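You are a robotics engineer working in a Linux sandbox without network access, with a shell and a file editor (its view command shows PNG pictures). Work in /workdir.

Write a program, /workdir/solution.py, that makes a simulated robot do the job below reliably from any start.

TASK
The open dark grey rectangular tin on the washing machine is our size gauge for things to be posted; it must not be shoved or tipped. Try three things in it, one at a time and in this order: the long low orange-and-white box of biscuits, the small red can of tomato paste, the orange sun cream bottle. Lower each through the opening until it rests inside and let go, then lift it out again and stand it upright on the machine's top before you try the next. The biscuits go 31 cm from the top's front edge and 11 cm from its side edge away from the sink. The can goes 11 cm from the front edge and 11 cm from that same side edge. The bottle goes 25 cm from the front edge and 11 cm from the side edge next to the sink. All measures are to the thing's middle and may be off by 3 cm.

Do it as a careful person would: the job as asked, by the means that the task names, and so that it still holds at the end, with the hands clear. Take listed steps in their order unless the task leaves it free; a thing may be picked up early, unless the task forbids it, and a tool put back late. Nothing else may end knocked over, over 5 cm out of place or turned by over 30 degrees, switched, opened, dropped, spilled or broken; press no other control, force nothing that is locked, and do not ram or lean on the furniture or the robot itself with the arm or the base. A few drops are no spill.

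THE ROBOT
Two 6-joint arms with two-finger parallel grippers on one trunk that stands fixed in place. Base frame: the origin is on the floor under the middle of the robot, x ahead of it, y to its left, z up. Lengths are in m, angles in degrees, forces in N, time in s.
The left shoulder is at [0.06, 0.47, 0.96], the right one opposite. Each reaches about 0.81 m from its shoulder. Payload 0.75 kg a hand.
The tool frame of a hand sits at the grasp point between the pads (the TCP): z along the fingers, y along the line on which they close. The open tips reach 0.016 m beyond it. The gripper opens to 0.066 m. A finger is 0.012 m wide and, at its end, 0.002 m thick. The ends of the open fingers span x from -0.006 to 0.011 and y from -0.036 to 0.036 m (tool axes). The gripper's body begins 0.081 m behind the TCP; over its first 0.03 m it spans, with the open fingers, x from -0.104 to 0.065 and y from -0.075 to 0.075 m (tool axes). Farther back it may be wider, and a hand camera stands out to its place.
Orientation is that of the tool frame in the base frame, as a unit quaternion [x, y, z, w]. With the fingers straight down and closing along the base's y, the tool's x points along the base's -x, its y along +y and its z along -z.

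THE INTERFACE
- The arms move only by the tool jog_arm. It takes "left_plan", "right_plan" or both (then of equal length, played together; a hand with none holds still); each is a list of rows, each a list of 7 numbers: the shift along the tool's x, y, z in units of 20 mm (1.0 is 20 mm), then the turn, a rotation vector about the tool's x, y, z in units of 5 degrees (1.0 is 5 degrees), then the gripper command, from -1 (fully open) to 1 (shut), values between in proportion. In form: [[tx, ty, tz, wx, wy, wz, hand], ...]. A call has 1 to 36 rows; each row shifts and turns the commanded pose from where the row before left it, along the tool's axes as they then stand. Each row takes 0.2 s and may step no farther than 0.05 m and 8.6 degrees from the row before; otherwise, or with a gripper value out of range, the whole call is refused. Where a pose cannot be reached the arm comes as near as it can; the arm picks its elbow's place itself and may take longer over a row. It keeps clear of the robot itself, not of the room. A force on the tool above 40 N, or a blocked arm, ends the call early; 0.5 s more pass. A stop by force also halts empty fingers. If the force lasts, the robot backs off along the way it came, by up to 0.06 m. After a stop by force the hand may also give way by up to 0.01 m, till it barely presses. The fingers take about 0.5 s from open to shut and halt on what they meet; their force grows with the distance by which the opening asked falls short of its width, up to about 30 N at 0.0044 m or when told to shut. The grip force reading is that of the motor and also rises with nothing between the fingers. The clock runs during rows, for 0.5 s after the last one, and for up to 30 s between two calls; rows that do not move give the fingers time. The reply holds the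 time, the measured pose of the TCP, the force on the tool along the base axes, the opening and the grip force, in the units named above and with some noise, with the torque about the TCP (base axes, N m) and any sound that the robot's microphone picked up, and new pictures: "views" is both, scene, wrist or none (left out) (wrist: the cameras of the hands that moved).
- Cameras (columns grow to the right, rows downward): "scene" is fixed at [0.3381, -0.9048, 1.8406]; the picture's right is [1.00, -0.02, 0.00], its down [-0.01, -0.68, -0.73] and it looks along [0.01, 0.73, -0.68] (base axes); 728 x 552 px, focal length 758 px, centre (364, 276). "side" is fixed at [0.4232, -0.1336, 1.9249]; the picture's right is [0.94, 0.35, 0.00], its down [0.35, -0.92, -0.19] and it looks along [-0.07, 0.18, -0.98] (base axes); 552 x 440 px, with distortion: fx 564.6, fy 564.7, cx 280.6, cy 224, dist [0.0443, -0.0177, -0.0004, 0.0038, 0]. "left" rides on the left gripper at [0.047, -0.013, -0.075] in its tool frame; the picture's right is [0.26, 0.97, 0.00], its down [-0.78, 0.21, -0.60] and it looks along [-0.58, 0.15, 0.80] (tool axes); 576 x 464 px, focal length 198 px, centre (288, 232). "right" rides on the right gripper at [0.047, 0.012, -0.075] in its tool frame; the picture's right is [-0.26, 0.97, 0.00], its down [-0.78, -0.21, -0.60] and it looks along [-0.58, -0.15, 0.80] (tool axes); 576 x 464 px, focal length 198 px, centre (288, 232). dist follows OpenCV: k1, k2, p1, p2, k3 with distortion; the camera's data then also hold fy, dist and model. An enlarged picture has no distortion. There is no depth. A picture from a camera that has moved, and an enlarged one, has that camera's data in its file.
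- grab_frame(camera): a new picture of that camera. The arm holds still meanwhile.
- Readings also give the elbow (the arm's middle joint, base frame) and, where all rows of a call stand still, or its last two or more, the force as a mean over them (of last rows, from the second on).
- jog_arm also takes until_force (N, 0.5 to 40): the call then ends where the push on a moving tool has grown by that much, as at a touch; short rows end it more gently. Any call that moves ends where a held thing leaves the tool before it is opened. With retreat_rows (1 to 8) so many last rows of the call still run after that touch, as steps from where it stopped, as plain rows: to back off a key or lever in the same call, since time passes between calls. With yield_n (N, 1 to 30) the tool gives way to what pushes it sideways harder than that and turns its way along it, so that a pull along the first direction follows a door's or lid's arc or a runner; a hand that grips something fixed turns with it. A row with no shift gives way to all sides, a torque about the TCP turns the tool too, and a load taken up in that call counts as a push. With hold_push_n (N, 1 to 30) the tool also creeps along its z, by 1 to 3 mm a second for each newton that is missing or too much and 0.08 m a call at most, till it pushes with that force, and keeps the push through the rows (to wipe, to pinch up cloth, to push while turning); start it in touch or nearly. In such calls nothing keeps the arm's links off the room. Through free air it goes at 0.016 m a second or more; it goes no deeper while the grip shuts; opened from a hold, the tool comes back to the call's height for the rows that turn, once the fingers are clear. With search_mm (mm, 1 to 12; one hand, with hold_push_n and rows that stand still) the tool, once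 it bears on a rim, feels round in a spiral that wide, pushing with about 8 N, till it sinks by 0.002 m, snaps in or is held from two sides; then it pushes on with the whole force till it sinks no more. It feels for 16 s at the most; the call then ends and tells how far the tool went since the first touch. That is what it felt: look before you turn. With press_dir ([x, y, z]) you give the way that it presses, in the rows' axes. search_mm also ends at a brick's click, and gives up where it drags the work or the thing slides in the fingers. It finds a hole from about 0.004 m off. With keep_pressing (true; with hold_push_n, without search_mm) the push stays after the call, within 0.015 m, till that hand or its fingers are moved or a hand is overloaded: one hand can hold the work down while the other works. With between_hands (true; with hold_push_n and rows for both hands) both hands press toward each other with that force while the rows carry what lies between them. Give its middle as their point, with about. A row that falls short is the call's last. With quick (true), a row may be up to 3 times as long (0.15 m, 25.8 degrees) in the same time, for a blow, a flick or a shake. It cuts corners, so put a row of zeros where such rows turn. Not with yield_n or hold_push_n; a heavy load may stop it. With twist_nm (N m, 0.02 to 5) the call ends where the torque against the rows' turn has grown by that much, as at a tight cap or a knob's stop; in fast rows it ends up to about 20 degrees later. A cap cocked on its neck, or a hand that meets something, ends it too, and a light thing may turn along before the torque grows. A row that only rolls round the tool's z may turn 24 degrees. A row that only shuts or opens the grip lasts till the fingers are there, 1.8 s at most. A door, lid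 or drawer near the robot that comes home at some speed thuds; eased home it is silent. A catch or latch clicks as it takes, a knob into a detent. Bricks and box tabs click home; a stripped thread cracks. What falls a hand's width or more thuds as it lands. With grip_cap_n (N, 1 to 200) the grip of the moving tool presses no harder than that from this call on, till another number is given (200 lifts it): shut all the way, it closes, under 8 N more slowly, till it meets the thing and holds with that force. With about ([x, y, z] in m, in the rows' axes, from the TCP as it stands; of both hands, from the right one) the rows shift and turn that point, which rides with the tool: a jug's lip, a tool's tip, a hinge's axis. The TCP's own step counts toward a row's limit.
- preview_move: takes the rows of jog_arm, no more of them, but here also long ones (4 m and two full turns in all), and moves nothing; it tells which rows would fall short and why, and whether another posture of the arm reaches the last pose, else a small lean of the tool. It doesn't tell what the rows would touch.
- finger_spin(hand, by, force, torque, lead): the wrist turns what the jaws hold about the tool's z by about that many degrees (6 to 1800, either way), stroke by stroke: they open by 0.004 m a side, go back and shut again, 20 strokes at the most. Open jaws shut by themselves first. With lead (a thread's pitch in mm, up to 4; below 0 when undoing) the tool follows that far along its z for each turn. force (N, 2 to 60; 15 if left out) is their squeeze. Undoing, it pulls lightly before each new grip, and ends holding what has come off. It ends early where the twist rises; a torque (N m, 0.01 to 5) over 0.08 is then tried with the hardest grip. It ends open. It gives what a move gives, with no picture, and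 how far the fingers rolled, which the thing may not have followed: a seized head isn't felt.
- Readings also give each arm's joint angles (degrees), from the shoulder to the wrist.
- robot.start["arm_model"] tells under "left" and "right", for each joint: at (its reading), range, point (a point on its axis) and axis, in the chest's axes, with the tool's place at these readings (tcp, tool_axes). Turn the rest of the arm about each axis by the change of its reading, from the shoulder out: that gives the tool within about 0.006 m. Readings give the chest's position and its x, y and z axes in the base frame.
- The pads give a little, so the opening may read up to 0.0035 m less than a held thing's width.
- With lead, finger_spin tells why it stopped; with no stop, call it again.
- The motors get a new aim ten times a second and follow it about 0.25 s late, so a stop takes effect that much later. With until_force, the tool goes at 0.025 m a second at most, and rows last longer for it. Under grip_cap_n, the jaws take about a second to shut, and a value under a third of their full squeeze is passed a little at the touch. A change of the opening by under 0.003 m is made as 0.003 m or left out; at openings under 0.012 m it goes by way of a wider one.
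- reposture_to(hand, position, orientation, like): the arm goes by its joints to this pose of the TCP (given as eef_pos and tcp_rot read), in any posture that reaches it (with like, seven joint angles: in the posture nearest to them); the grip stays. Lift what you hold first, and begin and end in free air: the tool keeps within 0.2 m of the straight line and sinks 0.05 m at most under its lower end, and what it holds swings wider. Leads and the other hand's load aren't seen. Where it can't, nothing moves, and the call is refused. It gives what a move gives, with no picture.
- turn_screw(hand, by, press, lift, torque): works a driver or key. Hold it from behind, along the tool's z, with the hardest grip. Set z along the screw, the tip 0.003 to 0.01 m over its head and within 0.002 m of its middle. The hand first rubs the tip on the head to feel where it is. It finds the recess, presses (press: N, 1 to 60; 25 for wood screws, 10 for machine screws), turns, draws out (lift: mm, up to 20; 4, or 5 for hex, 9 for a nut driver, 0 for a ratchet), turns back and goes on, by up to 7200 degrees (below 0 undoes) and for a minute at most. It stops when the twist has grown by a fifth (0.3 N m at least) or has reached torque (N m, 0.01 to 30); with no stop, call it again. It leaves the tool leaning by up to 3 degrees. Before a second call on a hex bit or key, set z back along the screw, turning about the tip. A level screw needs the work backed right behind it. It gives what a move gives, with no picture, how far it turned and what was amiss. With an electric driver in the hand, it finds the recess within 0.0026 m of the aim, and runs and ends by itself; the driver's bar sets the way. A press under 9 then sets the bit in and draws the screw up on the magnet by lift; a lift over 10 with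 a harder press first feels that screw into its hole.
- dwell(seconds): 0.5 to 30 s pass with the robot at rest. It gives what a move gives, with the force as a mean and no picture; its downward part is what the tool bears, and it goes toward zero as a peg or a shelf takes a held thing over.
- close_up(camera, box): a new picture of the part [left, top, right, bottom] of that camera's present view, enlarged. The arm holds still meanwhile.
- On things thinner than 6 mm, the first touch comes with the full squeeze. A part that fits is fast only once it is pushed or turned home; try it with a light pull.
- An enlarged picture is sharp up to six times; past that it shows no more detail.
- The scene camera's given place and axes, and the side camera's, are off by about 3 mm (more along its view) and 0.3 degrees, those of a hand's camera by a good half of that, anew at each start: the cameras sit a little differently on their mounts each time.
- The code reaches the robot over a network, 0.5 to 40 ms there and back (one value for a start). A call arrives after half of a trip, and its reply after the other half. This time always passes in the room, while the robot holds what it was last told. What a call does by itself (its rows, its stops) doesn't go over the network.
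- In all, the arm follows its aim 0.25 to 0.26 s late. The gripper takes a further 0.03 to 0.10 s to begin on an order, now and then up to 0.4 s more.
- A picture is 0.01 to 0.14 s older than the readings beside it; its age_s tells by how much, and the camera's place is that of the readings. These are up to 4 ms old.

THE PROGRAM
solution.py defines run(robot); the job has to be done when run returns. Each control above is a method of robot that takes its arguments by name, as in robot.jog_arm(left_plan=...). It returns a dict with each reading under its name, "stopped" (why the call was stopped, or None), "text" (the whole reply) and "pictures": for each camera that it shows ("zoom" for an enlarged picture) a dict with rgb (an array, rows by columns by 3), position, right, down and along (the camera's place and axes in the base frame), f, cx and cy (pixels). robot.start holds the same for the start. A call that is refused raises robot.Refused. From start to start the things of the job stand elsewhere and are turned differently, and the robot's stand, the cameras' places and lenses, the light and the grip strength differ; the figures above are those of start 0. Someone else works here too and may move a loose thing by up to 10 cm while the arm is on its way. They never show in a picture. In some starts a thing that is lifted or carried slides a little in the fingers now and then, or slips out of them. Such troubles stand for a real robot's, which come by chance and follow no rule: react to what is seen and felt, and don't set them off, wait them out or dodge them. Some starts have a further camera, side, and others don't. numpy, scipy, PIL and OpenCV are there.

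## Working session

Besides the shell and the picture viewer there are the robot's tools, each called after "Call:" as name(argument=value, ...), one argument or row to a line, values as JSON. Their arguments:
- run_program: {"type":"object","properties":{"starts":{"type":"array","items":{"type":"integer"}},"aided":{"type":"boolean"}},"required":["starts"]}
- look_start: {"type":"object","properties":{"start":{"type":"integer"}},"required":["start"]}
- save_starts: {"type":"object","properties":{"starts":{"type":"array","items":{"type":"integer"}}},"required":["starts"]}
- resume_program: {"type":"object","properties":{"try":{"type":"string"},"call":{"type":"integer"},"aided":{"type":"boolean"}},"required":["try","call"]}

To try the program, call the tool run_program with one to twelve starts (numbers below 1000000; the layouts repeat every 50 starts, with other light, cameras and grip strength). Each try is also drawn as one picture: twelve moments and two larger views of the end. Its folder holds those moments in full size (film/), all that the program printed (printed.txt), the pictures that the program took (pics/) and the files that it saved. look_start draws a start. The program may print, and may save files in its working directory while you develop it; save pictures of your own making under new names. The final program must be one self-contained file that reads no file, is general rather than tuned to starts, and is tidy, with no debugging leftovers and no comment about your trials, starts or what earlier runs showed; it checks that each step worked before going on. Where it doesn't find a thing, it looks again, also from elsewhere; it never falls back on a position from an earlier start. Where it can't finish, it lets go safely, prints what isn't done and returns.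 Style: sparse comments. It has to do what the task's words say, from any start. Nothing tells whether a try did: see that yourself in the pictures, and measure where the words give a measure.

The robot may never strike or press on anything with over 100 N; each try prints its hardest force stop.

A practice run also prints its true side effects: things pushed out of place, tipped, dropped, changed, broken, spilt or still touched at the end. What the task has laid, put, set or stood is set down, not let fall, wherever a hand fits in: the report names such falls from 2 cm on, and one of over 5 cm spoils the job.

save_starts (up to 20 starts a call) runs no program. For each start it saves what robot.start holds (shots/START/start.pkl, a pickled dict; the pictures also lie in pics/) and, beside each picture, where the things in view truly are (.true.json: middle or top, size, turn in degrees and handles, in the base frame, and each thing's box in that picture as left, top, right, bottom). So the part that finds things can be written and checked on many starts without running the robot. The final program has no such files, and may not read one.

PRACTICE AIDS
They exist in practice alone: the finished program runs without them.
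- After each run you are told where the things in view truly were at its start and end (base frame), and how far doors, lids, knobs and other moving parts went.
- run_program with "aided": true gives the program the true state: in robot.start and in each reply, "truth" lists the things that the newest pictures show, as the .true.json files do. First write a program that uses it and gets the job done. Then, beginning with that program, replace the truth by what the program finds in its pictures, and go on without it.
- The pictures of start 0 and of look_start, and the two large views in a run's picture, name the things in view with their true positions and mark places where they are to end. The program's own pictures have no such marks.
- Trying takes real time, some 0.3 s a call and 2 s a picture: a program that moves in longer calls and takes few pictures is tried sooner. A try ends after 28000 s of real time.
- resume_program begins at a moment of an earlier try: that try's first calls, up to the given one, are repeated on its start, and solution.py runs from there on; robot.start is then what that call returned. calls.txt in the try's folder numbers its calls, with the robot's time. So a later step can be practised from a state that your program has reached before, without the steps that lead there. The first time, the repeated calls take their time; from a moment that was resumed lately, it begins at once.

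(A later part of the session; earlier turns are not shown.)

```bash
cd /workdir && cat src/a_head.py src/b2_kin.py src/b_shapes.py src/c_vision.py
```

```text
"""Try the biscuits, the can and the bottle in the gauge tin, then stand each at its place on the washing machine."""
import contextlib
import copy
import itertools

import cv2
import numpy as np
from scipy.spatial.transform import Rotation

TOP_Z, TOP_DEPTH, TOP_WIDTH = 0.82, 0.487, 0.58
TIN_HALF, TIN_HEIGHT, TIN_WALL, TIN_FLOOR = np.array([0.085, 0.06]), 0.1, 0.003, 0.004
HALF = {  # half sizes; every thing's frame is at its middle
    "tin": np.r_[TIN_HALF, TIN_HEIGHT / 2],
    "biscuits": np.array([0.07, 0.025, 0.0375]),
    "can": np.array([0.027, 0.027, 0.035]),
    "bottle": np.array([0.023, 0.023, 0.075]),
    "cocoa": np.array([0.04, 0.02, 0.0575]),
}
GOALS = {  # in the order of the job; x and y from the middle of the top, whose side at +y is away from the sink
    "biscuits": (0.31 - TOP_DEPTH / 2, TOP_WIDTH / 2 - 0.11),
    "can": (0.11 - TOP_DEPTH / 2, TOP_WIDTH / 2 - 0.11),
    "bottle": (0.25 - TOP_DEPTH / 2, 0.11 - TOP_WIDTH / 2),
}
ROUND = ("can", "bottle")
HANDS = ("left", "right")
OPEN = 0.066
PAD = np.array([0.0025, 0, 0.01])  # where the fingers touch, in tool axes
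TIP = np.array([0.0025, 0, 0.016])
UP = np.array([0.0, 0.0, 1.0])
DEG = np.pi / 180


class Setback(Exception):
    """A step didn't work out; the job goes on from what is then seen. Its weight uses up patience."""

    def __init__(self, message, weight=1):
        super().__init__(message)
        self.weight = weight


# ---------------------------------------------------------------- geometry

def turn(vectors):
    return Rotation.from_rotvec(np.reshape(vectors, (-1, 3))).as_matrix().reshape(np.shape(vectors) + (3,))


def turn_vector(matrix):
    return Rotation.from_matrix(matrix).as_rotvec()


def frame(position=(0, 0, 0), axes=np.eye(3)):
    position, axes = np.asarray(position, float), np.asarray(axes, float)
    out = np.zeros(np.broadcast_shapes(position.shape[:-1], axes.shape[:-2]) + (4, 4))
    out[..., :3, :3], out[..., :3, 3], out[..., 3, 3] = axes, position, 1
    return out


def inverse(pose):
    axes = np.swapaxes(pose[..., :3, :3], -1, -2)
    return frame(-(axes @ pose[..., :3, 3:])[..., 0], axes)


def apply(pose, points):
    return points @ np.swapaxes(pose[..., :3, :3], -1, -2) + pose[..., None, :3, 3]


def carried(poses, point):
    return (poses[..., :3, :3] @ point[..., None])[..., 0] + poses[..., :3, 3]


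def nudge(pose, change):
    return frame(pose[:3, 3] + change[:3], turn(change[3:]) @ pose[:3, :3])


def gap(goal, pose):
    """The shift and the turn, in base axes, that take pose to goal."""
    return np.r_[goal[:3, 3] - pose[:3, 3], turn_vector(goal[:3, :3] @ pose[:3, :3].T)]


def unit(vectors):
    return vectors / np.maximum(np.linalg.norm(vectors, axis=-1, keepdims=True), 1e-12)


def ramp(value, low, high):
    return np.clip((value - low) / (high - low), 0, 1)


def grid(*axes):
    return np.stack(np.meshgrid(*axes, indexing="ij"), -1).reshape(-1, len(axes))


def rectangle(half_x, half_y, z, radius=0.0):
    angles = np.linspace(0, np.pi / 2, 4) if radius else np.zeros(1)
    return [(sx * (half_x - radius) + radius * np.cos(a + k * np.pi / 2),
             sy * (half_y - radius) + radius * np.sin(a + k * np.pi / 2), z)
            for k, (sx, sy) in enumerate(((1, 1), (-1, 1), (-1, -1), (1, -1))) for a in angles]


def circle(radius, z):
    return [(radius * np.cos(a), radius * np.sin(a), z) for a in np.arange(20) * np.pi / 10]


def read_pose(reply, hand):
    return frame(reply[hand + "_eef_pos"], Rotation.from_quat(reply[hand + "_tcp_rot"]).as_matrix())


def other_hand(hand):
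    return HANDS[hand == HANDS[0]]


def headings(angles):
    return turn(np.asarray(angles, float)[..., None] * UP)


BALL = unit(grid((-1, 0, 1), (-1, 0, 1), (-1, 0, 1)).astype(float))


# ---------------------------------------------------------------- arm geometry

TOOL = np.array([[0.0, 0, 1], [0, 1, 0], [-1, 0, 0]])


class Linkage:
    """One arm. Its angles: bearing, rise of the upper arm, elbow bend, forearm roll, wrist bend, wrist roll."""

    def __init__(self, model, chest):
        points = np.array(model["point"], float)
        self.shoulder = points[1] + chest
        self.upper, self.fore, self.hand = (np.linalg.norm(a - b) for a, b in (
            (points[3], points[1]), (points[5], points[3]), (np.array(model["tcp"]), points[5])))

    def stretch(self, pose):
        return np.linalg.norm(pose[..., :3, 3] - self.hand * pose[..., :3, 2] - self.shoulder, axis=-1)

    def span(self, bend):
        return np.sqrt(self.upper ** 2 + self.fore ** 2 + 2 * self.upper * self.fore * np.cos(bend))

    def angles(self, pose):
        x, y, z = np.moveaxis(pose[..., :3, 3] - self.hand * pose[..., :3, 2] - self.shoulder, -1, 0)
        cosine = (x * x + y * y + z * z - self.upper ** 2 - self.fore ** 2) / (2 * self.upper * self.fore)
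        bend = np.arccos(np.clip(cosine, -1, 1))
        bearing = np.arctan2(y, x)
        rise = np.arctan2(z, np.hypot(x, y))
        rise = rise + np.arctan2(self.fore * np.sin(bend), self.upper + self.fore * np.cos(bend))
        forearm = Rotation.from_euler("ZY", np.stack([bearing, bend - rise], -1).reshape(-1, 2)).as_matrix()
        m = np.swapaxes(forearm, 1, 2).reshape(pose.shape[:-2] + (3, 3)) @ pose[..., :3, :3] @ TOOL.T
        return np.stack([bearing, rise, bend, np.arctan2(m[..., 1, 0], -m[..., 2, 0]),
                         np.arccos(np.clip(m[..., 0, 0], -1, 1)), np.arctan2(m[..., 0, 1], m[..., 0, 2])], -1)

    def chain(self, angles):
        """The tool's pose, and each joint's axis and place."""
        axes, place, joints = np.eye(3), self.shoulder, []
        for angle, axis, length in zip(angles, np.eye(3)[[2, 1, 1, 0, 1, 0]] * [[1], [-1], [1], [1], [1], [1]],
                                       (0, self.upper, 0, self.fore, 0, self.hand)):
            joints.append((axes @ axis, place))
            axes = axes @ turn(axis * angle)
            place = place + length * axes[:, 0]
        return frame(place, axes @ TOOL), np.array(joints)

    def pose(self, angles):
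        return self.chain(angles)[0]


# ---------------------------------------------------------------- shapes

UNCLEAR, HIDDEN, PLAIN, LIGHT, DARK, BROWN, ORANGE, RED = range(-2, 6)


class Solid:
    """A convex solid made of stacked rings. Its faces have a paint when seen squarely and one when seen aslant."""

    def __init__(self, rings, paint, step=0.004, aslant=None):
        rings = np.array(rings, float)
        levels, n = rings.shape[:2]

        def side(level, j):
            return 0 if level < 0 else 1 if level == levels - 1 else 2 + level * n + j % n

        faces = [rings[0], rings[-1]] + [rings[[i, i, i + 1, i + 1], [j, (j + 1) % n, (j + 1) % n, j]]
                                         for i in range(levels - 1) for j in range(n)]
        centres = np.array([face.mean(0) for face in faces])
        normals = unit(np.array([np.cross(face, np.roll(face, -1, 0)).sum(0) for face in faces]))
        self.normals = normals * np.sign(((centres - rings.mean((0, 1))) * normals).sum(1))[:, None]
        self.offsets = (self.normals * centres).sum(1)
        self.paint, self.aslant = (
            np.array([rule(*face) if callable(rule) else rule for face in zip(centres, self.normals)])
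            for rule in (paint, paint if aslant is None else aslant))
        edges = [(rings[i, j], rings[i, (j + 1) % n], side(i - 1, j), side(i, j))
                 for i in range(levels) for j in range(n)]
        edges += [(rings[i, j], rings[i + 1, j], side(i, j - 1), side(i, j))
                  for i in range(levels - 1) for j in range(n)]
        rows = []
        for start, end, a, b in edges:
            length = np.linalg.norm(end - start)
            count = max(1, round(length / step))
            rows += [np.r_[start + (end - start) * (k + 0.5) / count, unit(end - start), length / count, a, b]
                     for k in range(count)]
        rows = np.array(rows)
        self.points, self.tangents, self.lengths = rows[:, :3], rows[:, 3:6], rows[:, 6]
        self.sides, self.centres = rows[:, 7:].astype(int), centres

    def outline(self, eyes, stride):
        """For each eye, the edge points that show, with the face that marks the edge and its paint."""
        facing = (unit(eyes[:, None] - self.centres) * self.normals).sum(-1)
        paint = np.where(facing > 0, np.where(facing > 0.32, self.paint, self.aslant), HIDDEN)
        rank = paint[:, self.sides[::stride]]
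        eye, point = np.nonzero((rank[..., 0] != rank[..., 1]) & (rank.min(-1) > UNCLEAR))
        rank = rank[eye, point]
        return eye, point * stride, self.sides[point * stride, rank.argmax(1)], rank.max(1)

    def cast(self, eye, points, margin):
        """The part of the way from eye to each point after which the solid is met."""
        room = self.offsets + margin - self.normals @ eye
        speed = (points - eye) @ self.normals.T
        reach = room / np.where(np.abs(speed) < 1e-12, 1e-12, speed)
        enter = np.where(speed < 0, reach, -np.inf).max(1)
        leave = np.where(speed >= 0, reach, np.inf).min(1)
        return np.where((enter < leave) & (leave > 0), enter, np.inf)


def block(low, high):
    return np.array(list(itertools.product(*zip(low, high))), float)


def cuboid(half, paint, shift=(0, 0, 0)):
    return Solid(np.array([rectangle(half[0], half[1], z) for z in (-half[2], half[2])]) + shift, paint)


SOLIDS = {
    "top": [Solid([rectangle(TOP_DEPTH / 2 - inset, TOP_WIDTH / 2 - inset, z, 0.013 - inset)
                   for inset, z in ((0.003, -0.022), (0, -0.016), (0, -0.008), (0.0025, -0.0025), (0.008, 0))],
                  LIGHT, step=0.012)],
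    "tin": [Solid([rectangle(*(TIN_HALF - inset), z, 0.008 - inset)
                   for inset, z in ((0.001, -0.05), (0, -0.048), (0, 0.049), (0.001, 0.05))], DARK,
                  aslant=lambda centre, normal: UNCLEAR if np.abs(normal[:2]).max() > 0.99 else DARK)],
    "biscuits": [cuboid(HALF["biscuits"] - 0.0002, lambda centre, normal: PLAIN if abs(normal[1]) > 0.5 else ORANGE)],
    "can": [Solid([circle(*ring) for ring in ((0.0264, -0.035), (0.0266, 0.0165), (0.0267, 0.03), (0.0274, 0.035))],
                  lambda centre, normal: RED if 0.02 < centre[2] < 0.03 else PLAIN, aslant=PLAIN)],
    "bottle": [Solid([circle(*ring) for ring in ((0.021, -0.075), (0.023, -0.072), (0.023, 0.036), (0.0205, 0.044),
                                                 (0.0152, 0.0505))], ORANGE),
               Solid([circle(0.015, z) for z in (0.0505, 0.075)], PLAIN)],
    "cocoa": [Solid([rectangle(*HALF["cocoa"] * (1, 1, k)) for k in (-1, 0, 1)],
                    lambda centre, normal: PLAIN if abs(normal[1]) > 0.5 and centre[2] < 0 else BROWN)],
}
TIN_WALLS = [cuboid(np.where(along, TIN_WALL / 2, HALF["tin"]), DARK, along * sign * (HALF["tin"] - TIN_WALL / 2))
             for along in np.eye(3)[:2] for sign in (1, -1)]

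# A finger's sections: z, least and greatest x, and how far its two faces lie beyond half the opening.
FINGER = np.array([(16, -3.5, 8.5, 0, 2), (-11, -14, 13, 3.5, 14.5), (-32, -22, 18, 6.5, 24.5),
                   (-40, -25, 26, 7.5, 26.5), (-48, -28, 28, 8, 27.5), (-56, -22, 24, 8, 27.5),
                   (-72, -20, 20, 8, 27.5)]) / 1000
HAND_BLOCKS = np.array([((-20, -76, -97), (20, 76, -72)), ((-36, -35, -97), (33, 35, -86)),
                        ((-36, -30, -200), (24, 30, -97)), ((-113, -27, -137), (-36, 27, -94))]) / 1000
HAND_CAMERA = {"left": np.array([(20, -24, -92), (66, -2, -69)]) / 1000,
               "right": np.array([(20, 2, -92), (66, 24, -69)]) / 1000}


def finger_rings(width, side):
    return np.array([[(x, side * (width / 2 + y), z) for x, y in ((x0, y0), (x1, y0), (x1, y1), (x0, y1))]
                     for z, x0, x1, y0, y1 in FINGER])


def finger_parts(width):
    return [rings[k:k + 2].reshape(-1, 3) for rings in (finger_rings(width, 1), finger_rings(width, -1))
            for k in range(len(FINGER) - 1)]


def hand_parts(hand, width):
    return finger_parts(width) + [block(*limits) for limits in (*HAND_BLOCKS, HAND_CAMERA[hand])]


# ---------------------------------------------------------------- pictures

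# For each paint: the colour channel, its sign, and ramps for the step across an edge and for the level inside.
CUES = np.array([(0, 0, -2, -1, -2, -1), (0, 1, 0.03, 0.25, -0.9, -0.5), (0, -1, 0.1, 0.6, 0.5, 1.0),
                 (0, -1, 0.1, 0.6, 0.3, 0.7), (1, 1, 0.05, 0.16, 0.14, 0.24), (2, 1, 0.08, 0.25, 0.15, 0.3)])


def channels(rgb):
    total = rgb.sum(-1) + 0.06
    return np.stack([np.log(total / 3), (rgb[..., 0] - rgb[..., 2]) / total, (rgb[..., 0] - rgb[..., 1]) / total], -1)


def edge_cue(paint, inside, outside):
    """How well the colours on the two sides of a point suit an edge of that paint, from 0 to 1."""
    channel, sign, *limits = np.moveaxis(CUES[paint], -1, 0)
    pick = np.broadcast_to(channel.astype(int)[..., None], inside.shape[:-1] + (1,))
    level, beyond = (sign * np.take_along_axis(side, pick, -1)[..., 0] for side in (inside, outside))
    return ramp(level - beyond, *limits[:2]) * ramp(level, *limits[2:])


class View:
    """A white-balanced picture with its camera's data."""

    def __init__(self, camera, picture):
        self.camera, self.f = camera, float(picture["f"])
        self.eye = camera + " eye" if camera in HANDS else camera
        self.centre = np.array([picture["cx"], picture["cy"]]) - 0.5
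        axes = np.column_stack([picture[key] for key in ("right", "down", "along")])
        self.given = frame(picture["position"], Rotation.from_matrix(axes).as_matrix())
        rgb = np.asarray(picture["rgb"], np.float32)
        if picture.get("dist") is not None:
            lens = np.array([[self.f, 0, self.centre[0]], [0, picture.get("fy", self.f), self.centre[1]], [0, 0, 1]])
            square = lens.copy()
            square[1, 1] = self.f
            rgb = cv2.undistort(rgb, lens, np.asarray(picture["dist"], float), None, square)
        pixels = rgb[::4, ::4].reshape(-1, 3)
        darkest = pixels.min(1)
        low, high = np.percentile(darkest, (85, 97))
        white = np.maximum(pixels[(darkest >= low) & (darkest <= high)].mean(0), 1)
        self.rgb = cv2.GaussianBlur(rgb / white, (0, 0), 0.7)
        self.size = np.array(rgb.shape[1::-1])
        self.free = np.ones(rgb.shape[:2], np.uint8)

    def project(self, local):
        return self.centre + self.f * local[..., :2] / np.maximum(local[..., 2:], 1e-3)

    def sample(self, image, uv, mode=cv2.INTER_LINEAR):
        uv = np.clip(uv, -9, 9999).astype(np.float32)
        return cv2.remap(image, uv[..., 0], uv[..., 1], mode)

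    def pixel(self, image, uv):
        column, row = np.clip(np.rint(uv), 0, self.size - 1).astype(int).T
        return image[row, column]

    def cover(self, parts, border):
        """Marks the pixels behind convex parts, given in camera axes, as of no use."""
        for part in parts:
            if part[:, 2].min() > 0.005:
                hull = cv2.convexHull(np.clip(self.project(part), -9999, 9999).astype(np.int32))
                cv2.fillConvexPoly(self.free, hull, 0)
                cv2.polylines(self.free, [hull], True, 0, 2 * border)

    def edges_across(self, uv, normals, paint, reach, free):
        """For each point, the few best edges along its normal: offsets in pixels and strengths."""
        span = int(np.ceil(reach.max())) + 4
        steps = np.arange(-span, span + 1.0)
        line = uv[:, None] + steps[:, None] * normals[:, None]
        aside = 1.2 * normals[:, None, ::-1] * (1, -1)
        colours = sum(self.sample(self.rgb, line + k * aside) for k in (-1, 0, 1)) / 3
        seen = self.sample(free, line, cv2.INTER_NEAREST) > 0
        slope = np.linalg.norm(colours[:, 4:-2] - colours[:, 2:-4], axis=-1)
        before, peak, after = slope[:, :-2], slope[:, 1:-1], slope[:, 2:]
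        levels, count = channels(colours), peak.shape[1]
        strength = np.maximum(*(edge_cue(paint[:, None], levels[:, 4 - k:][:, :count], levels[:, 4 + k:][:, :count])
                                for k in (2, 4))) * ramp(peak, 0.008, 0.04)
        plain = paint == PLAIN
        strength[plain] *= 0.7 * ramp(peak[plain], 0.015, 0.1)
        strength *= (peak > before) & (peak >= after) & seen[:, :-8] & seen[:, 4:-4] & seen[:, 8:]
        strength *= np.abs(steps[4:-4]) <= reach[:, None]
        strength *= np.sqrt(peak / np.maximum(cv2.dilate(peak * (strength > 0.2), np.ones((1, 9))), peak + 1e-6))
        offsets = steps[4:-4] + 0.5 * (after - before) / np.maximum(2 * peak - before - after, 1e-6)
        best = np.argsort(-strength, 1)[:, :4]
        return np.take_along_axis(offsets, best, 1), np.take_along_axis(strength, best, 1)


def outline_in(view, solid, poses, stride=1):
    """The marked edges of a solid that stands at each of the poses, which are in camera axes."""
    which, index, face, paint = solid.outline(inverse(poses)[:, :3, 3], stride)
    axes, origin = poses[which, :3, :3], poses[which, :3, 3]
    points, tangents, inward = (np.einsum("nij,nj->ni", axes, vectors) for vectors in (
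        solid.points[index], solid.tangents[index], solid.centres[face] - solid.points[index]))
    points += origin
    plane = np.cross(points, tangents)
    plane *= -np.sign((plane * inward).sum(1))[:, None]
    uv = view.project(points)
    found = dict(which=which, points=points, uv=uv, normals=unit(plane[:, :2]), paint=paint,
                 length=stride * solid.lengths[index] * np.linalg.norm(plane, axis=1) / np.linalg.norm(points, axis=1))
    return rows_of(found, (points[:, 2] > 0.02) & ((uv > 4) & (uv < view.size - 5)).all(1))


def rows_of(table, keep):
    return {key: column[keep] for key, column in table.items()}
```

```bash
cd /workdir && cat src/d_world.py src/d_z_room.py src/e_find.py
```

```text
# ---------------------------------------------------------------- the world as far as it is known

BLOCKS = (*SOLIDS, "scene", "side", *(hand + part for hand in HANDS for part in ("", " eye", " joints")))
PART = {name: slice(6 * k, 6 * k + 6) for k, name in enumerate(BLOCKS)}
WORTH = np.array([0.35, 1, 1, 1, 1, 2])  # how much an edge of each paint says about a thing being there


def spread(*sizes):
    """Standard deviations given in mm and degrees."""
    return np.array(sizes, float) * np.repeat([0.001, DEG], 3)


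def upright(pose):
    return pose[2, 2] > 0.99


def resting_doubt(name, pose, mm, degrees):
    """The uncertainty of a thing at rest. Unless it leans on something, it can only have slid and turned."""
    if not upright(pose) and abs(pose[2, 2]) > 0.02:
        return spread(mm, mm, mm / 3, degrees, degrees, degrees)
    return spread(mm, mm, 0.03, 0.02, 0.02, 0.02 if name in ROUND and upright(pose) else degrees)


class World:
    """Poses of things, hands and cameras with their joint uncertainty, refined by fitting edges to pictures."""

    def __init__(self, start):
        self.base, self.holder, self.angles, self.width, self.dropped = {}, {}, {}, {}, set()
        self.x, self.cov = np.zeros(6 * len(BLOCKS)), np.eye(6 * len(BLOCKS)) * 1e-8
        self.links = {hand: Linkage(start["arm_model"][hand], start["chest position"]) for hand in HANDS}
        for hand in HANDS:
            self.put(hand, frame(), spread(4, 4, 3, 0.3, 0.3, 0.3))
            self.take_reading(hand, start)
            # The joints' zero errors are large, but they nearly cancel at the fingertips.
            tool, joints = self.links[hand].chain(self.angles[hand])
            shifts = np.cross(joints[:, 0], tool[:3, 3] - joints[:, 1]).T
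            info = np.diag((np.array([2, 1.5, 2, 5, 2, 4]) * DEG) ** -2) + shifts.T @ shifts / 0.008 ** 2
            self.cov[PART[hand + " joints"], PART[hand + " joints"]] = np.linalg.inv(info)

    def copy(self):
        twin = copy.copy(self)
        twin.base, twin.holder, twin.x, twin.cov = dict(self.base), dict(self.holder), self.x.copy(), self.cov.copy()
        return twin

    def adopt(self, twin):
        self.base, self.holder, self.x, self.cov = twin.base, twin.holder, twin.x, twin.cov

    def take_reading(self, hand, reply):
        self.angles[hand] = self.links[hand].angles(read_pose(reply, hand))
        self.width[hand] = reply[hand + "_grip_width"]

    def put(self, name, pose, doubt, holder=None):
        part = PART[name]
        self.base[name], self.holder[name] = pose, holder
        self.x[part] = self.cov[part, :] = self.cov[:, part] = 0
        self.cov[part, part] = np.diag(doubt ** 2)

    def forget(self, name):
        self.base.pop(name, None)
        self.holder[name] = None

    def attach(self, name, hand):
        """Takes a thing as held from now on; the closing fingers have drawn it to their middle."""
        local = inverse(self.pose(hand)) @ self.pose(name)
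        local[1, 3] -= (local[:3, 3] + local[:3, 2] * (local[:3, 2] @ (PAD - local[:3, 3])))[1]
        if name in ROUND:  # its own x is counted the way that the fingers point
            local = local @ frame(axes=headings(np.arctan2(local[2, 1], local[2, 0])))
        self.put(name, local, spread(2.5, 1.5, 2.5, 3, 3, 3), hand)
        self.dropped.discard(name)

    def settle(self, name, pose, doubt):
        """Takes a thing as left at about this pose, standing or lying."""
        axis = pose[:3, 2]
        level = UP if axis[2] > 0.7 else unit(axis * (1, 1, 0))
        pose = resting(self, name, pose[:3, 3], Rotation.align_vectors(level, axis)[0].as_matrix() @ pose[:3, :3])
        self.put(name, pose, resting_doubt(name, pose, doubt, doubt))

    def loosen(self, name, doubt):
        self.cov[PART[name], PART[name]] += np.diag(doubt ** 2)

    def chain(self, hand):
        return self.links[hand].chain(self.angles[hand] + self.x[PART[hand + " joints"]])

    def linkage(self, hand):
        """The arm as it truly stands: its shoulder lies off by as much as its hand does."""
        link = copy.copy(self.links[hand])
        link.shoulder = link.shoulder + self.x[PART[hand]][:3]
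        return link

    def pose(self, name):
        if name not in self.base:
            raise Setback(f"the {name} is lost from sight")
        own = nudge(self.chain(name)[0] if name in HANDS else self.base[name], self.x[PART[name]])
        return self.pose(self.holder[name]) @ own if self.holder[name] else own

    def as_read(self, hand, pose):
        """What the readings tell when the hand truly is at pose."""
        link = self.links[hand]
        return link.pose(link.angles(nudge(pose, -self.x[PART[hand]])) - self.x[PART[hand + " joints"]])

    def twists(self, name):
        """How a body's shift (at the base origin) and turn follow from the state."""
        holder = self.holder[name]
        out = self.twists(holder) if holder else np.zeros((6, len(self.x)))
        axes = self.pose(holder)[:3, :3] if holder else np.eye(3)
        lever = np.cross(self.pose(name)[:3, 3], axes.T).T
        out[:, PART[name]] = np.block([[axes, lever], [np.zeros((3, 3)), axes]])
        if name in HANDS:
            joints = self.chain(name)[1]
            out[:, PART[name + " joints"]] = np.c_[np.cross(joints[:, 1], joints[:, 0]), joints[:, 0]].T
        return out

    def unsure(self, hand):
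        turns = self.twists(hand)[3:]
        return np.trace(turns @ self.cov @ turns.T) > (2 * DEG) ** 2

    def things(self):
        return [name for name in SOLIDS if name in self.base]

    def view(self, camera, picture, reply):
        """Takes in a picture and masks the robot's own parts in it."""
        view = View(camera, picture)
        if view.eye not in self.base and camera in HANDS:
            mount = inverse(read_pose(reply, camera)) @ view.given
            self.put(view.eye, mount, spread(1.5, 1.5, 1.5, 0.2, 0.2, 0.2), camera)
        elif view.eye not in self.base:
            self.put(view.eye, view.given, spread(3.5, 3.5, 3.5, 0.35, 0.35, 0.35))
        back = inverse(self.pose(view.eye))
        for hand in HANDS:
            parts = finger_parts(self.width[hand]) if hand == camera else hand_parts(hand, self.width[hand])
            parts = [apply(self.pose(hand), part) for part in parts]
            if hand != camera:
                tool, joints = self.chain(hand)
                spine = (joints[0, 1] - 0.13 * UP, *joints[[0, 2, 4], 1], tool[:3, 3] - 0.14 * tool[:3, 2])
                parts += [np.r_[a + BALL * radius, b + BALL * radius]
                          for a, b, radius in zip(spine, spine[1:], (0.085, 0.065, 0.055, 0.048))]
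            view.cover([apply(back, part) for part in parts], 5)
        return view

    def cast(self, camera, points, owner=None, solid=None):
        """The part of the way from the camera to each point that no other thing hides."""
        out = np.full(len(points), np.inf)
        for name in self.things():
            if name == "top" or name == owner == "tin":
                continue
            back = inverse(self.pose(name))
            eye, local = (back @ camera)[:3, 3], apply(back, points)
            near = np.linalg.norm(np.cross(unit(local - eye), eye), axis=1) < np.linalg.norm(HALF[name]) + 0.003
            for other in TIN_WALLS if name == "tin" else SOLIDS[name]:
                if other is not solid and near.any():
                    met = other.cast(eye, local[near], -0.001 if name == owner else 0.0015)
                    out[near] = np.minimum(out[near], met)
        return out

    def measure(self, view, width):
        """Edge points of all known things in a view, with candidates for where the picture has them."""
        camera, tables = self.pose(view.eye), []
        bodies = [(name, solid) for name in self.things() for solid in SOLIDS[name]]
        if view.camera in HANDS:
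            bodies += [(view.camera, Solid(finger_rings(self.width[view.camera], side)[:3], DARK)) for side in (1, -1)]
        for name, solid in bodies:
            local = inverse(camera) @ self.pose(name)
            m = outline_in(view, solid, local[None])
            free = np.ones_like(view.free) if name in HANDS else view.free
            keep = (view.pixel(free, m["uv"]) > 0) & (self.cast(camera, apply(camera, m["points"]), name, solid) >= 1)
            if name in HANDS:
                keep &= apply(inverse(local), m["points"])[:, 2] > FINGER[2, 0] + 0.002
            if not keep.any():
                continue
            m = rows_of(m, keep)
            depth = m["points"][:, 2:]
            slope = np.c_[m["normals"], -(m["normals"] * m["points"][:, :2] / depth).sum(1)] * view.f / depth
            slope = slope @ camera[:3, :3].T
            m["jacobian"] = (np.c_[slope, np.cross(apply(camera, m["points"]), slope)]
                             @ (self.twists(name) - self.twists(view.eye)))
            m["doubt"] = np.sqrt(((m["jacobian"] @ self.cov) * m["jacobian"]).sum(1))
            m["noise"] = np.hypot(0.5, np.linalg.norm(slope, axis=1) * (0.0012 if name == "top" else 0.0005))
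            reach = np.clip(3 * width * m["doubt"] + 3 * m["noise"] + 2, 4, 60)
            m["offsets"], m["strength"] = view.edges_across(m["uv"], m["normals"], m["paint"], reach, free)
            m["share"] = m["length"] / (0.15 if name == "top" else 0.04) * ramp(view.f / depth[:, 0], 150, 700)
            m["name"], m["camera"] = np.repeat(name, keep.sum()), np.repeat(view.camera, keep.sum())
            tables.append(m)
        return tables

    def fit(self, views, guess=None):
        """Refines the state. Tells, for each thing and camera, how much outline showed and what part of it matched."""
        prior, stiffness = self.x.copy(), np.linalg.inv(self.cov)
        stages = (1, 0.7, 0.5, 0.35), (0.35, 0.25, 0.18, 0.12, 0.08), (0.08, 0.04, 0, 0)
        if guess is not None:
            self.x, stages = guess.copy(), stages[1:]
        for widths in stages:
            tables = [table for view in views for table in self.measure(view, widths[0])]
            if not tables:
                self.x = prior
                return {}
            m = {key: np.concatenate([table[key] for table in tables]) for key in tables[0]}
            step = np.zeros_like(prior)
            for width in np.repeat(widths, 3):
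                sigma = np.hypot(width * m["doubt"], 1.5 * m["noise"])
                misses = m["offsets"] - (m["jacobian"] @ step)[:, None]
                like = m["strength"] * np.exp(-0.5 * (misses / sigma[:, None]) ** 2)
                like /= like.sum(1, keepdims=True) + 0.15
                weight = m["share"] / (m["noise"] ** 2 + (0.3 * width * m["doubt"]) ** 2)
                info = stiffness + (m["jacobian"].T * weight * like.sum(1)) @ m["jacobian"]
                pull = m["jacobian"].T @ (weight * (like * m["offsets"]).sum(1)) - stiffness @ (self.x - prior)
                step = np.linalg.solve(info, pull)
            self.x += step
        self.cov = np.linalg.inv(info)
        self.last = dict(m, like=like, step=step)  # DEV
        shown, matched = m["share"] * WORTH[m["paint"]] + 1e-9, np.minimum(like.sum(1) / 0.8, 1)
        groups = {name: m["name"] == name for name in self.things()}
        groups.update({view.eye: (m["camera"] == view.camera) & (m["name"] != view.camera) for view in views})
        return {name: (shown @ rows, np.average(matched, weights=shown * rows))
                for name, rows in groups.items() if rows.any()}

    def refit(self, view):
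        """The state that suits a hand's picture best, out of fits begun from many places."""
        random, results = np.random.default_rng(0), []
        for draw in range(14):
            trial = self.copy()
            guess = self.x + np.linalg.cholesky(self.cov) @ random.normal(size=len(self.x)) if draw else None
            shown, matched = trial.fit([view], guess).get(view.eye, (0, 0))
            surprise = (trial.x - self.x) @ np.linalg.solve(self.cov, trial.x - self.x)
            results.append((shown * (matched - 0.5) - 0.05 * surprise, trial.x))
        return max(results, key=lambda result: result[0])[1]

    def scores(self, name, poses, view, slack):
        """Rough evidence in one view for the thing standing at each pose, give or take slack."""
        camera, levels = self.pose(view.eye), channels(view.rgb)
        pixels = grid(*(np.arange(1, n, 3) for n in view.size))
        rays = np.c_[(pixels - view.centre) / view.f, np.ones(len(pixels))]
        depth = self.cast(camera, apply(camera, rays)).reshape(len(range(1, view.size[0], 3)), -1).T
        depth = cv2.resize(np.minimum(depth, 9), tuple(view.size.tolist()), interpolation=cv2.INTER_NEAREST) * view.free
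        total = np.zeros(len(poses))
        for solid, first in itertools.product(SOLIDS[name], range(0, len(poses), 4000)):
            m = outline_in(view, solid, inverse(camera) @ poses[first:first + 4000], 3)
            m = rows_of(m, view.pixel(depth, m["uv"]) > m["points"][:, 2])
            scale = view.f / m["points"][:, 2]
            across = m["normals"] * np.maximum(slack * scale, 2)[:, None]
            inside, outside = view.pixel(levels, m["uv"] - across), view.pixel(levels, m["uv"] + across)
            cue = edge_cue(m["paint"], inside, outside)
            cue *= np.where(m["paint"] == PLAIN, ramp(np.abs(inside - outside)[:, 0], 0.03, 0.25), 1)
            weight = m["length"] * WORTH[m["paint"]] * ramp(scale, 150, 700)
            total += np.bincount(m["which"] + first, weight * (cue - 0.3), len(poses))
        return total

    def search(self, name, poses, views, slack):
        """The best supported of the poses, refined: a world with the thing in it, and the thing's support."""
        if not len(poses):
            return self, (0, 0)
        total = sum(self.scores(name, poses, view, slack) for view in views)
        best, support = self, (0, 0)
        for _ in range(4):
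            pose = poses[total.argmax()]
            if total.max() <= 0:
                break
            total[np.abs(poses - pose).max(1) @ [2, 2, 2, 50] < 1] = 0
            trial = self.copy()
            doubt = spread(10, 10, 0.3, 0.03, 0.03, 2) if name == "top" else resting_doubt(name, pose, 6, 5)
            trial.put(name, pose, doubt)
            shown, matched = trial.fit(views).get(name, (0, 0))
            if shown * (matched - 0.4) > support[0] * (support[1] - 0.4):
                best, support = trial, (shown, matched)
        return best, support


# ---------------------------------------------------------------- distances

def distance_to(name, local):
    """Signed distance from points, in a thing's own axes, to that thing taken as solid."""
    half = HALF[name].astype(local.dtype)
    x, y, z = np.moveaxis(np.abs(local), -1, 0)
    sides = (np.hypot(x, y) - half[0], z - half[2]) if name in ROUND else (x - half[0], y - half[1], z - half[2])
    return np.sqrt(sum(np.maximum(side, 0) ** 2 for side in sides)) + np.minimum(np.maximum.reduce(sides), 0)


def over_tin(world, places):
    if "tin" not in world.base:
        return np.zeros(np.shape(places)[:-1], bool)
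    tin = world.pose("tin")
    return (np.abs((places - tin[:3, 3]) @ tin[:3, :2]) < TIN_HALF).all(-1)


def half_height(name, axes):
    sizes = np.abs(axes[..., 2, :]) * HALF[name]
    return np.hypot(sizes[..., 0], sizes[..., 1]) + sizes[..., 2] if name in ROUND else sizes.sum(-1)


def resting(world, name, places, axes):
    """Poses of a thing with these axes that rests on the top, or on the tin's floor, at these places."""
    poses = frame(places, axes)
    floor = TOP_Z + TIN_FLOOR * (name != "tin" and over_tin(world, poses[..., :3, 3]))
    poses[..., 2, 3] = floor + half_height(name, axes)
    return poses


def padded(points, radius):
    return np.c_[points, np.full(len(points), radius)]


def hand_cloud(hand, width):
    """Points on the gripper, each with a radius."""
    parts = [padded(Solid(finger_rings(width, side)[[0, 1, 2, 4]], PLAIN, 0.008).points, 0) for side in (1, -1)]
    for low, high in (*HAND_BLOCKS, HAND_CAMERA[hand]):
        points = grid(*(np.linspace(a, b, 2 + int((b - a) / 0.028)) for a, b in zip(low, high)))
        parts.append(padded(points[((points == low) | (points == high)).any(1)], 0.006))
    return np.concatenate(parts)


def thing_cloud(name):
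    x, y, z = HALF[name]
    return padded(np.concatenate([circle(x, level)[::2] if name in ROUND else rectangle(x, y, level)
                                  for level in np.linspace(-z, z, 5)]
                                 + ([] if name in ROUND else [grid(np.linspace(-x, x, 9), (-y, y), [-z])])), 0)


def clearance(world, poses, cloud, skip, inside=False):
    """For each pose of a cloud, its distance from the things; inside tells that it goes down into the tin."""
    points, radii = cloud[:, :3].astype(np.float32), cloud[:, 3].astype(np.float32)
    span = np.linalg.norm(points, axis=1).max() + 0.04
    least = np.full(len(poses), 0.1)
    for name in set(world.things()) - {"top", skip}:
        local = (inverse(world.pose(name)) @ poses).astype(np.float32)
        near = distance_to(name, local[:, :3, 3]) < span
        local = apply(local[near], points)
        away = distance_to(name, local)
        if name == "tin" and np.any(inside):
            wall = (TIN_HALF - TIN_WALL - np.abs(local[..., :2])).min(-1)
            above = local[..., 2] - TIN_HEIGHT / 2
            within = np.hypot(np.maximum(wall, 0), np.maximum(above, 0)) + np.minimum(np.maximum(wall, above), 0)
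            away = np.where(np.broadcast_to(inside, near.shape)[near, None], within, away)
        least[near] = np.minimum(least[near], (away - radii).min(1))
    return least


def room_clearance(world, poses, cloud):
    """The same for the machine's top, the wall behind it and the sink unit beside it."""
    x, y, z = np.moveaxis(apply(inverse(world.pose("top")) @ poses, cloud[:, :3]), -1, 0)
    sink = np.maximum(y + TOP_WIDTH / 2 + 0.02, np.minimum(z - 0.13, np.maximum(y + 0.42, -0.1 - x)))
    return (np.minimum.reduce([z, TOP_DEPTH / 2 + 0.05 - x, sink]) - cloud[:, 3]).min(1)


# ---------------------------------------------------------------- finding things

GOOD_MATCH = {"tin": 0.86, "biscuits": 0.78, "can": 0.5, "bottle": 0.6, "cocoa": 0.45}


def find_top(world, views):
    x, y, heading = grid(np.arange(0.38, 0.75, 0.014), np.arange(-0.25, 0.36, 0.014), np.arange(-3, 4) * 3 * DEG).T
    return world.search("top", frame(np.c_[x, y, np.full(len(x), TOP_Z)], headings(heading)), views, 0.014)


def free_spots(world, name, pitch, near):
    """Places on the top, or on the part of it near a point, where a thing's middle could be."""
    spots = grid(np.arange(-TOP_DEPTH / 2, TOP_DEPTH / 2, pitch), np.arange(-TOP_WIDTH / 2, TOP_WIDTH / 2, pitch), [0])
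    spots = apply(world.pose("top"), spots)
    if near is not None:
        spots = spots[np.linalg.norm((spots - near)[:, :2], axis=1) < 0.125]
    for other in world.things():
        if other != "top" and not world.holder[other] and not (name == "tin" and other in GOALS):
            away = distance_to(other, apply(inverse(world.pose(other)), spots + 0.02 * UP))
            spots = spots[(away > 0.6 * HALF[name].min()) | ((away < -0.015) & (other == "tin" and name != "cocoa"))]
    return spots[:, None]


def find_standing(world, name, views, near):
    pitch = 0.006 if name == "can" else 0.008 if name in ROUND else 0.011
    axes = headings([0] if name in ROUND else np.arange(0, 180, 10) * DEG)
    poses = resting(world, name, free_spots(world, name, pitch, near), axes[None]).reshape(-1, 4, 4)
    return world.search(name, poses, views, 0.7 * pitch)


def find_fallen(world, name, views, near, leaning):
    """Searches for a thing that lies on the top or in the tin or, with leaning, that leans on the tin's wall."""
    spots, found = free_spots(world, name, 0.01, near), []
    if leaning:
        spots = spots[over_tin(world, spots[:, 0])]
    for tip, axis in itertools.product(range(22, 71, 12) if leaning else [90], np.eye(3)[:1 if name in ROUND else 2]):
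        axes = headings(np.arange(0, 360, 12) * DEG) @ turn(axis * tip * DEG)
        poses = resting(world, name, spots, axes[None]).reshape(-1, 4, 4)
        room = clearance(world, poses, thing_cloud(name), name, over_tin(world, poses[:, :3, 3]))
        found.append(poses[(room > -0.01) & (room < (0.012 if leaning else np.inf))])
    trial, (shown, matched) = world.search(name, np.concatenate(found), views, 0.007)
    return trial, (shown, matched - 0.05 * leaning)  # a leaning pose has more freedom to fit by chance


def find_held(world, name, views):
    """Searches for how a held thing has slid and swung between the fingertips."""
    hand, results = world.holder[name], []
    for swing, slide in itertools.product(np.arange(-3, 4) * 17 * DEG, (0, 0.016)):
        moved = frame(PAD + slide * UP, turn([0, swing, 0])) @ frame(-PAD) @ inverse(world.pose(hand))
        trial = world.copy()
        trial.put(name, moved @ world.pose(name), spread(10, 2, 10, 5, 10, 5), hand)
        shown, matched = trial.copy().fit(views).get(name, (0, 0))
        results.append((trial, (shown, matched - 0.08 * abs(swing))))
    return best_of(results)


def evidence(support):
    return support[0] * (support[1] - 0.4)


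def outweighs(support, former):
    return support[0] > 2.5 and support[1] > 0.5 and evidence(support) > 1.2 * evidence(former) + 0.3


def best_of(results):
    return max(results, key=lambda result: evidence(result[1]))


def relock(world, views):
    """Fits the world to the views, taking more pains where a hand's camera may be far from where it is thought."""
    before, wrist = world.copy(), views[-1]
    support = world.fit(views)
    if wrist.camera in HANDS and (before.unsure(wrist.camera) or support.get(wrist.eye, (0, 1))[1] < 0.6):
        before.loosen(wrist.camera, spread(2, 2, 2, 0.7, 0.7, 0.7))
        guess = before.refit(wrist)
        world.adopt(before)
        support = world.fit(views, guess)
    return support


def update(world, views):
    """Fits the world to new pictures, and searches for what has slid, moved or is missing."""
    if "top" not in world.base:
        found, (shown, matched) = find_top(world, views)
        if shown < 4 or matched < 0.62:
            return {}
        world.adopt(found)
    for name in filter(world.holder.get, GOALS):
        shown, matched = world.copy().fit(views).get(name, (0, 0))
        if shown > 2.5 and matched < max(GOOD_MATCH[name], 0.68):
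            found, better = find_held(world, name, views)
            if outweighs(better, (shown, matched)):
                world.adopt(found)
    before = world.copy()
    support = relock(world, views)
    for name in HALF:
        known, (shown, matched) = name in world.base, support.get(name, (0, 0))
        if known and (world.holder[name] or shown < 2.5 or matched > GOOD_MATCH[name]):
            continue
        rest, near = world.copy(), world.pose(name)[:3, 3] if known else None
        rest.forget(name)
        results = [find_standing(rest, name, views, near)]
        if name in world.dropped or (known and name in GOALS and max(matched, results[0][1][1]) < 0.45):
            results += [find_fallen(rest, name, views, near, leaning) for leaning in (False, True)]
        found, better = best_of(results)
        if outweighs(better, (shown, matched)):
            before.put(name, found.pose(name), resting_doubt(name, found.pose(name), 5, 3))
        elif known and matched <= 0.3:
            before.forget(name)
            if name in GOALS:
                world.dropped.add(name)
        else:
            continue
        world.adopt(before.copy())
        support = relock(world, views)
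    return support
```

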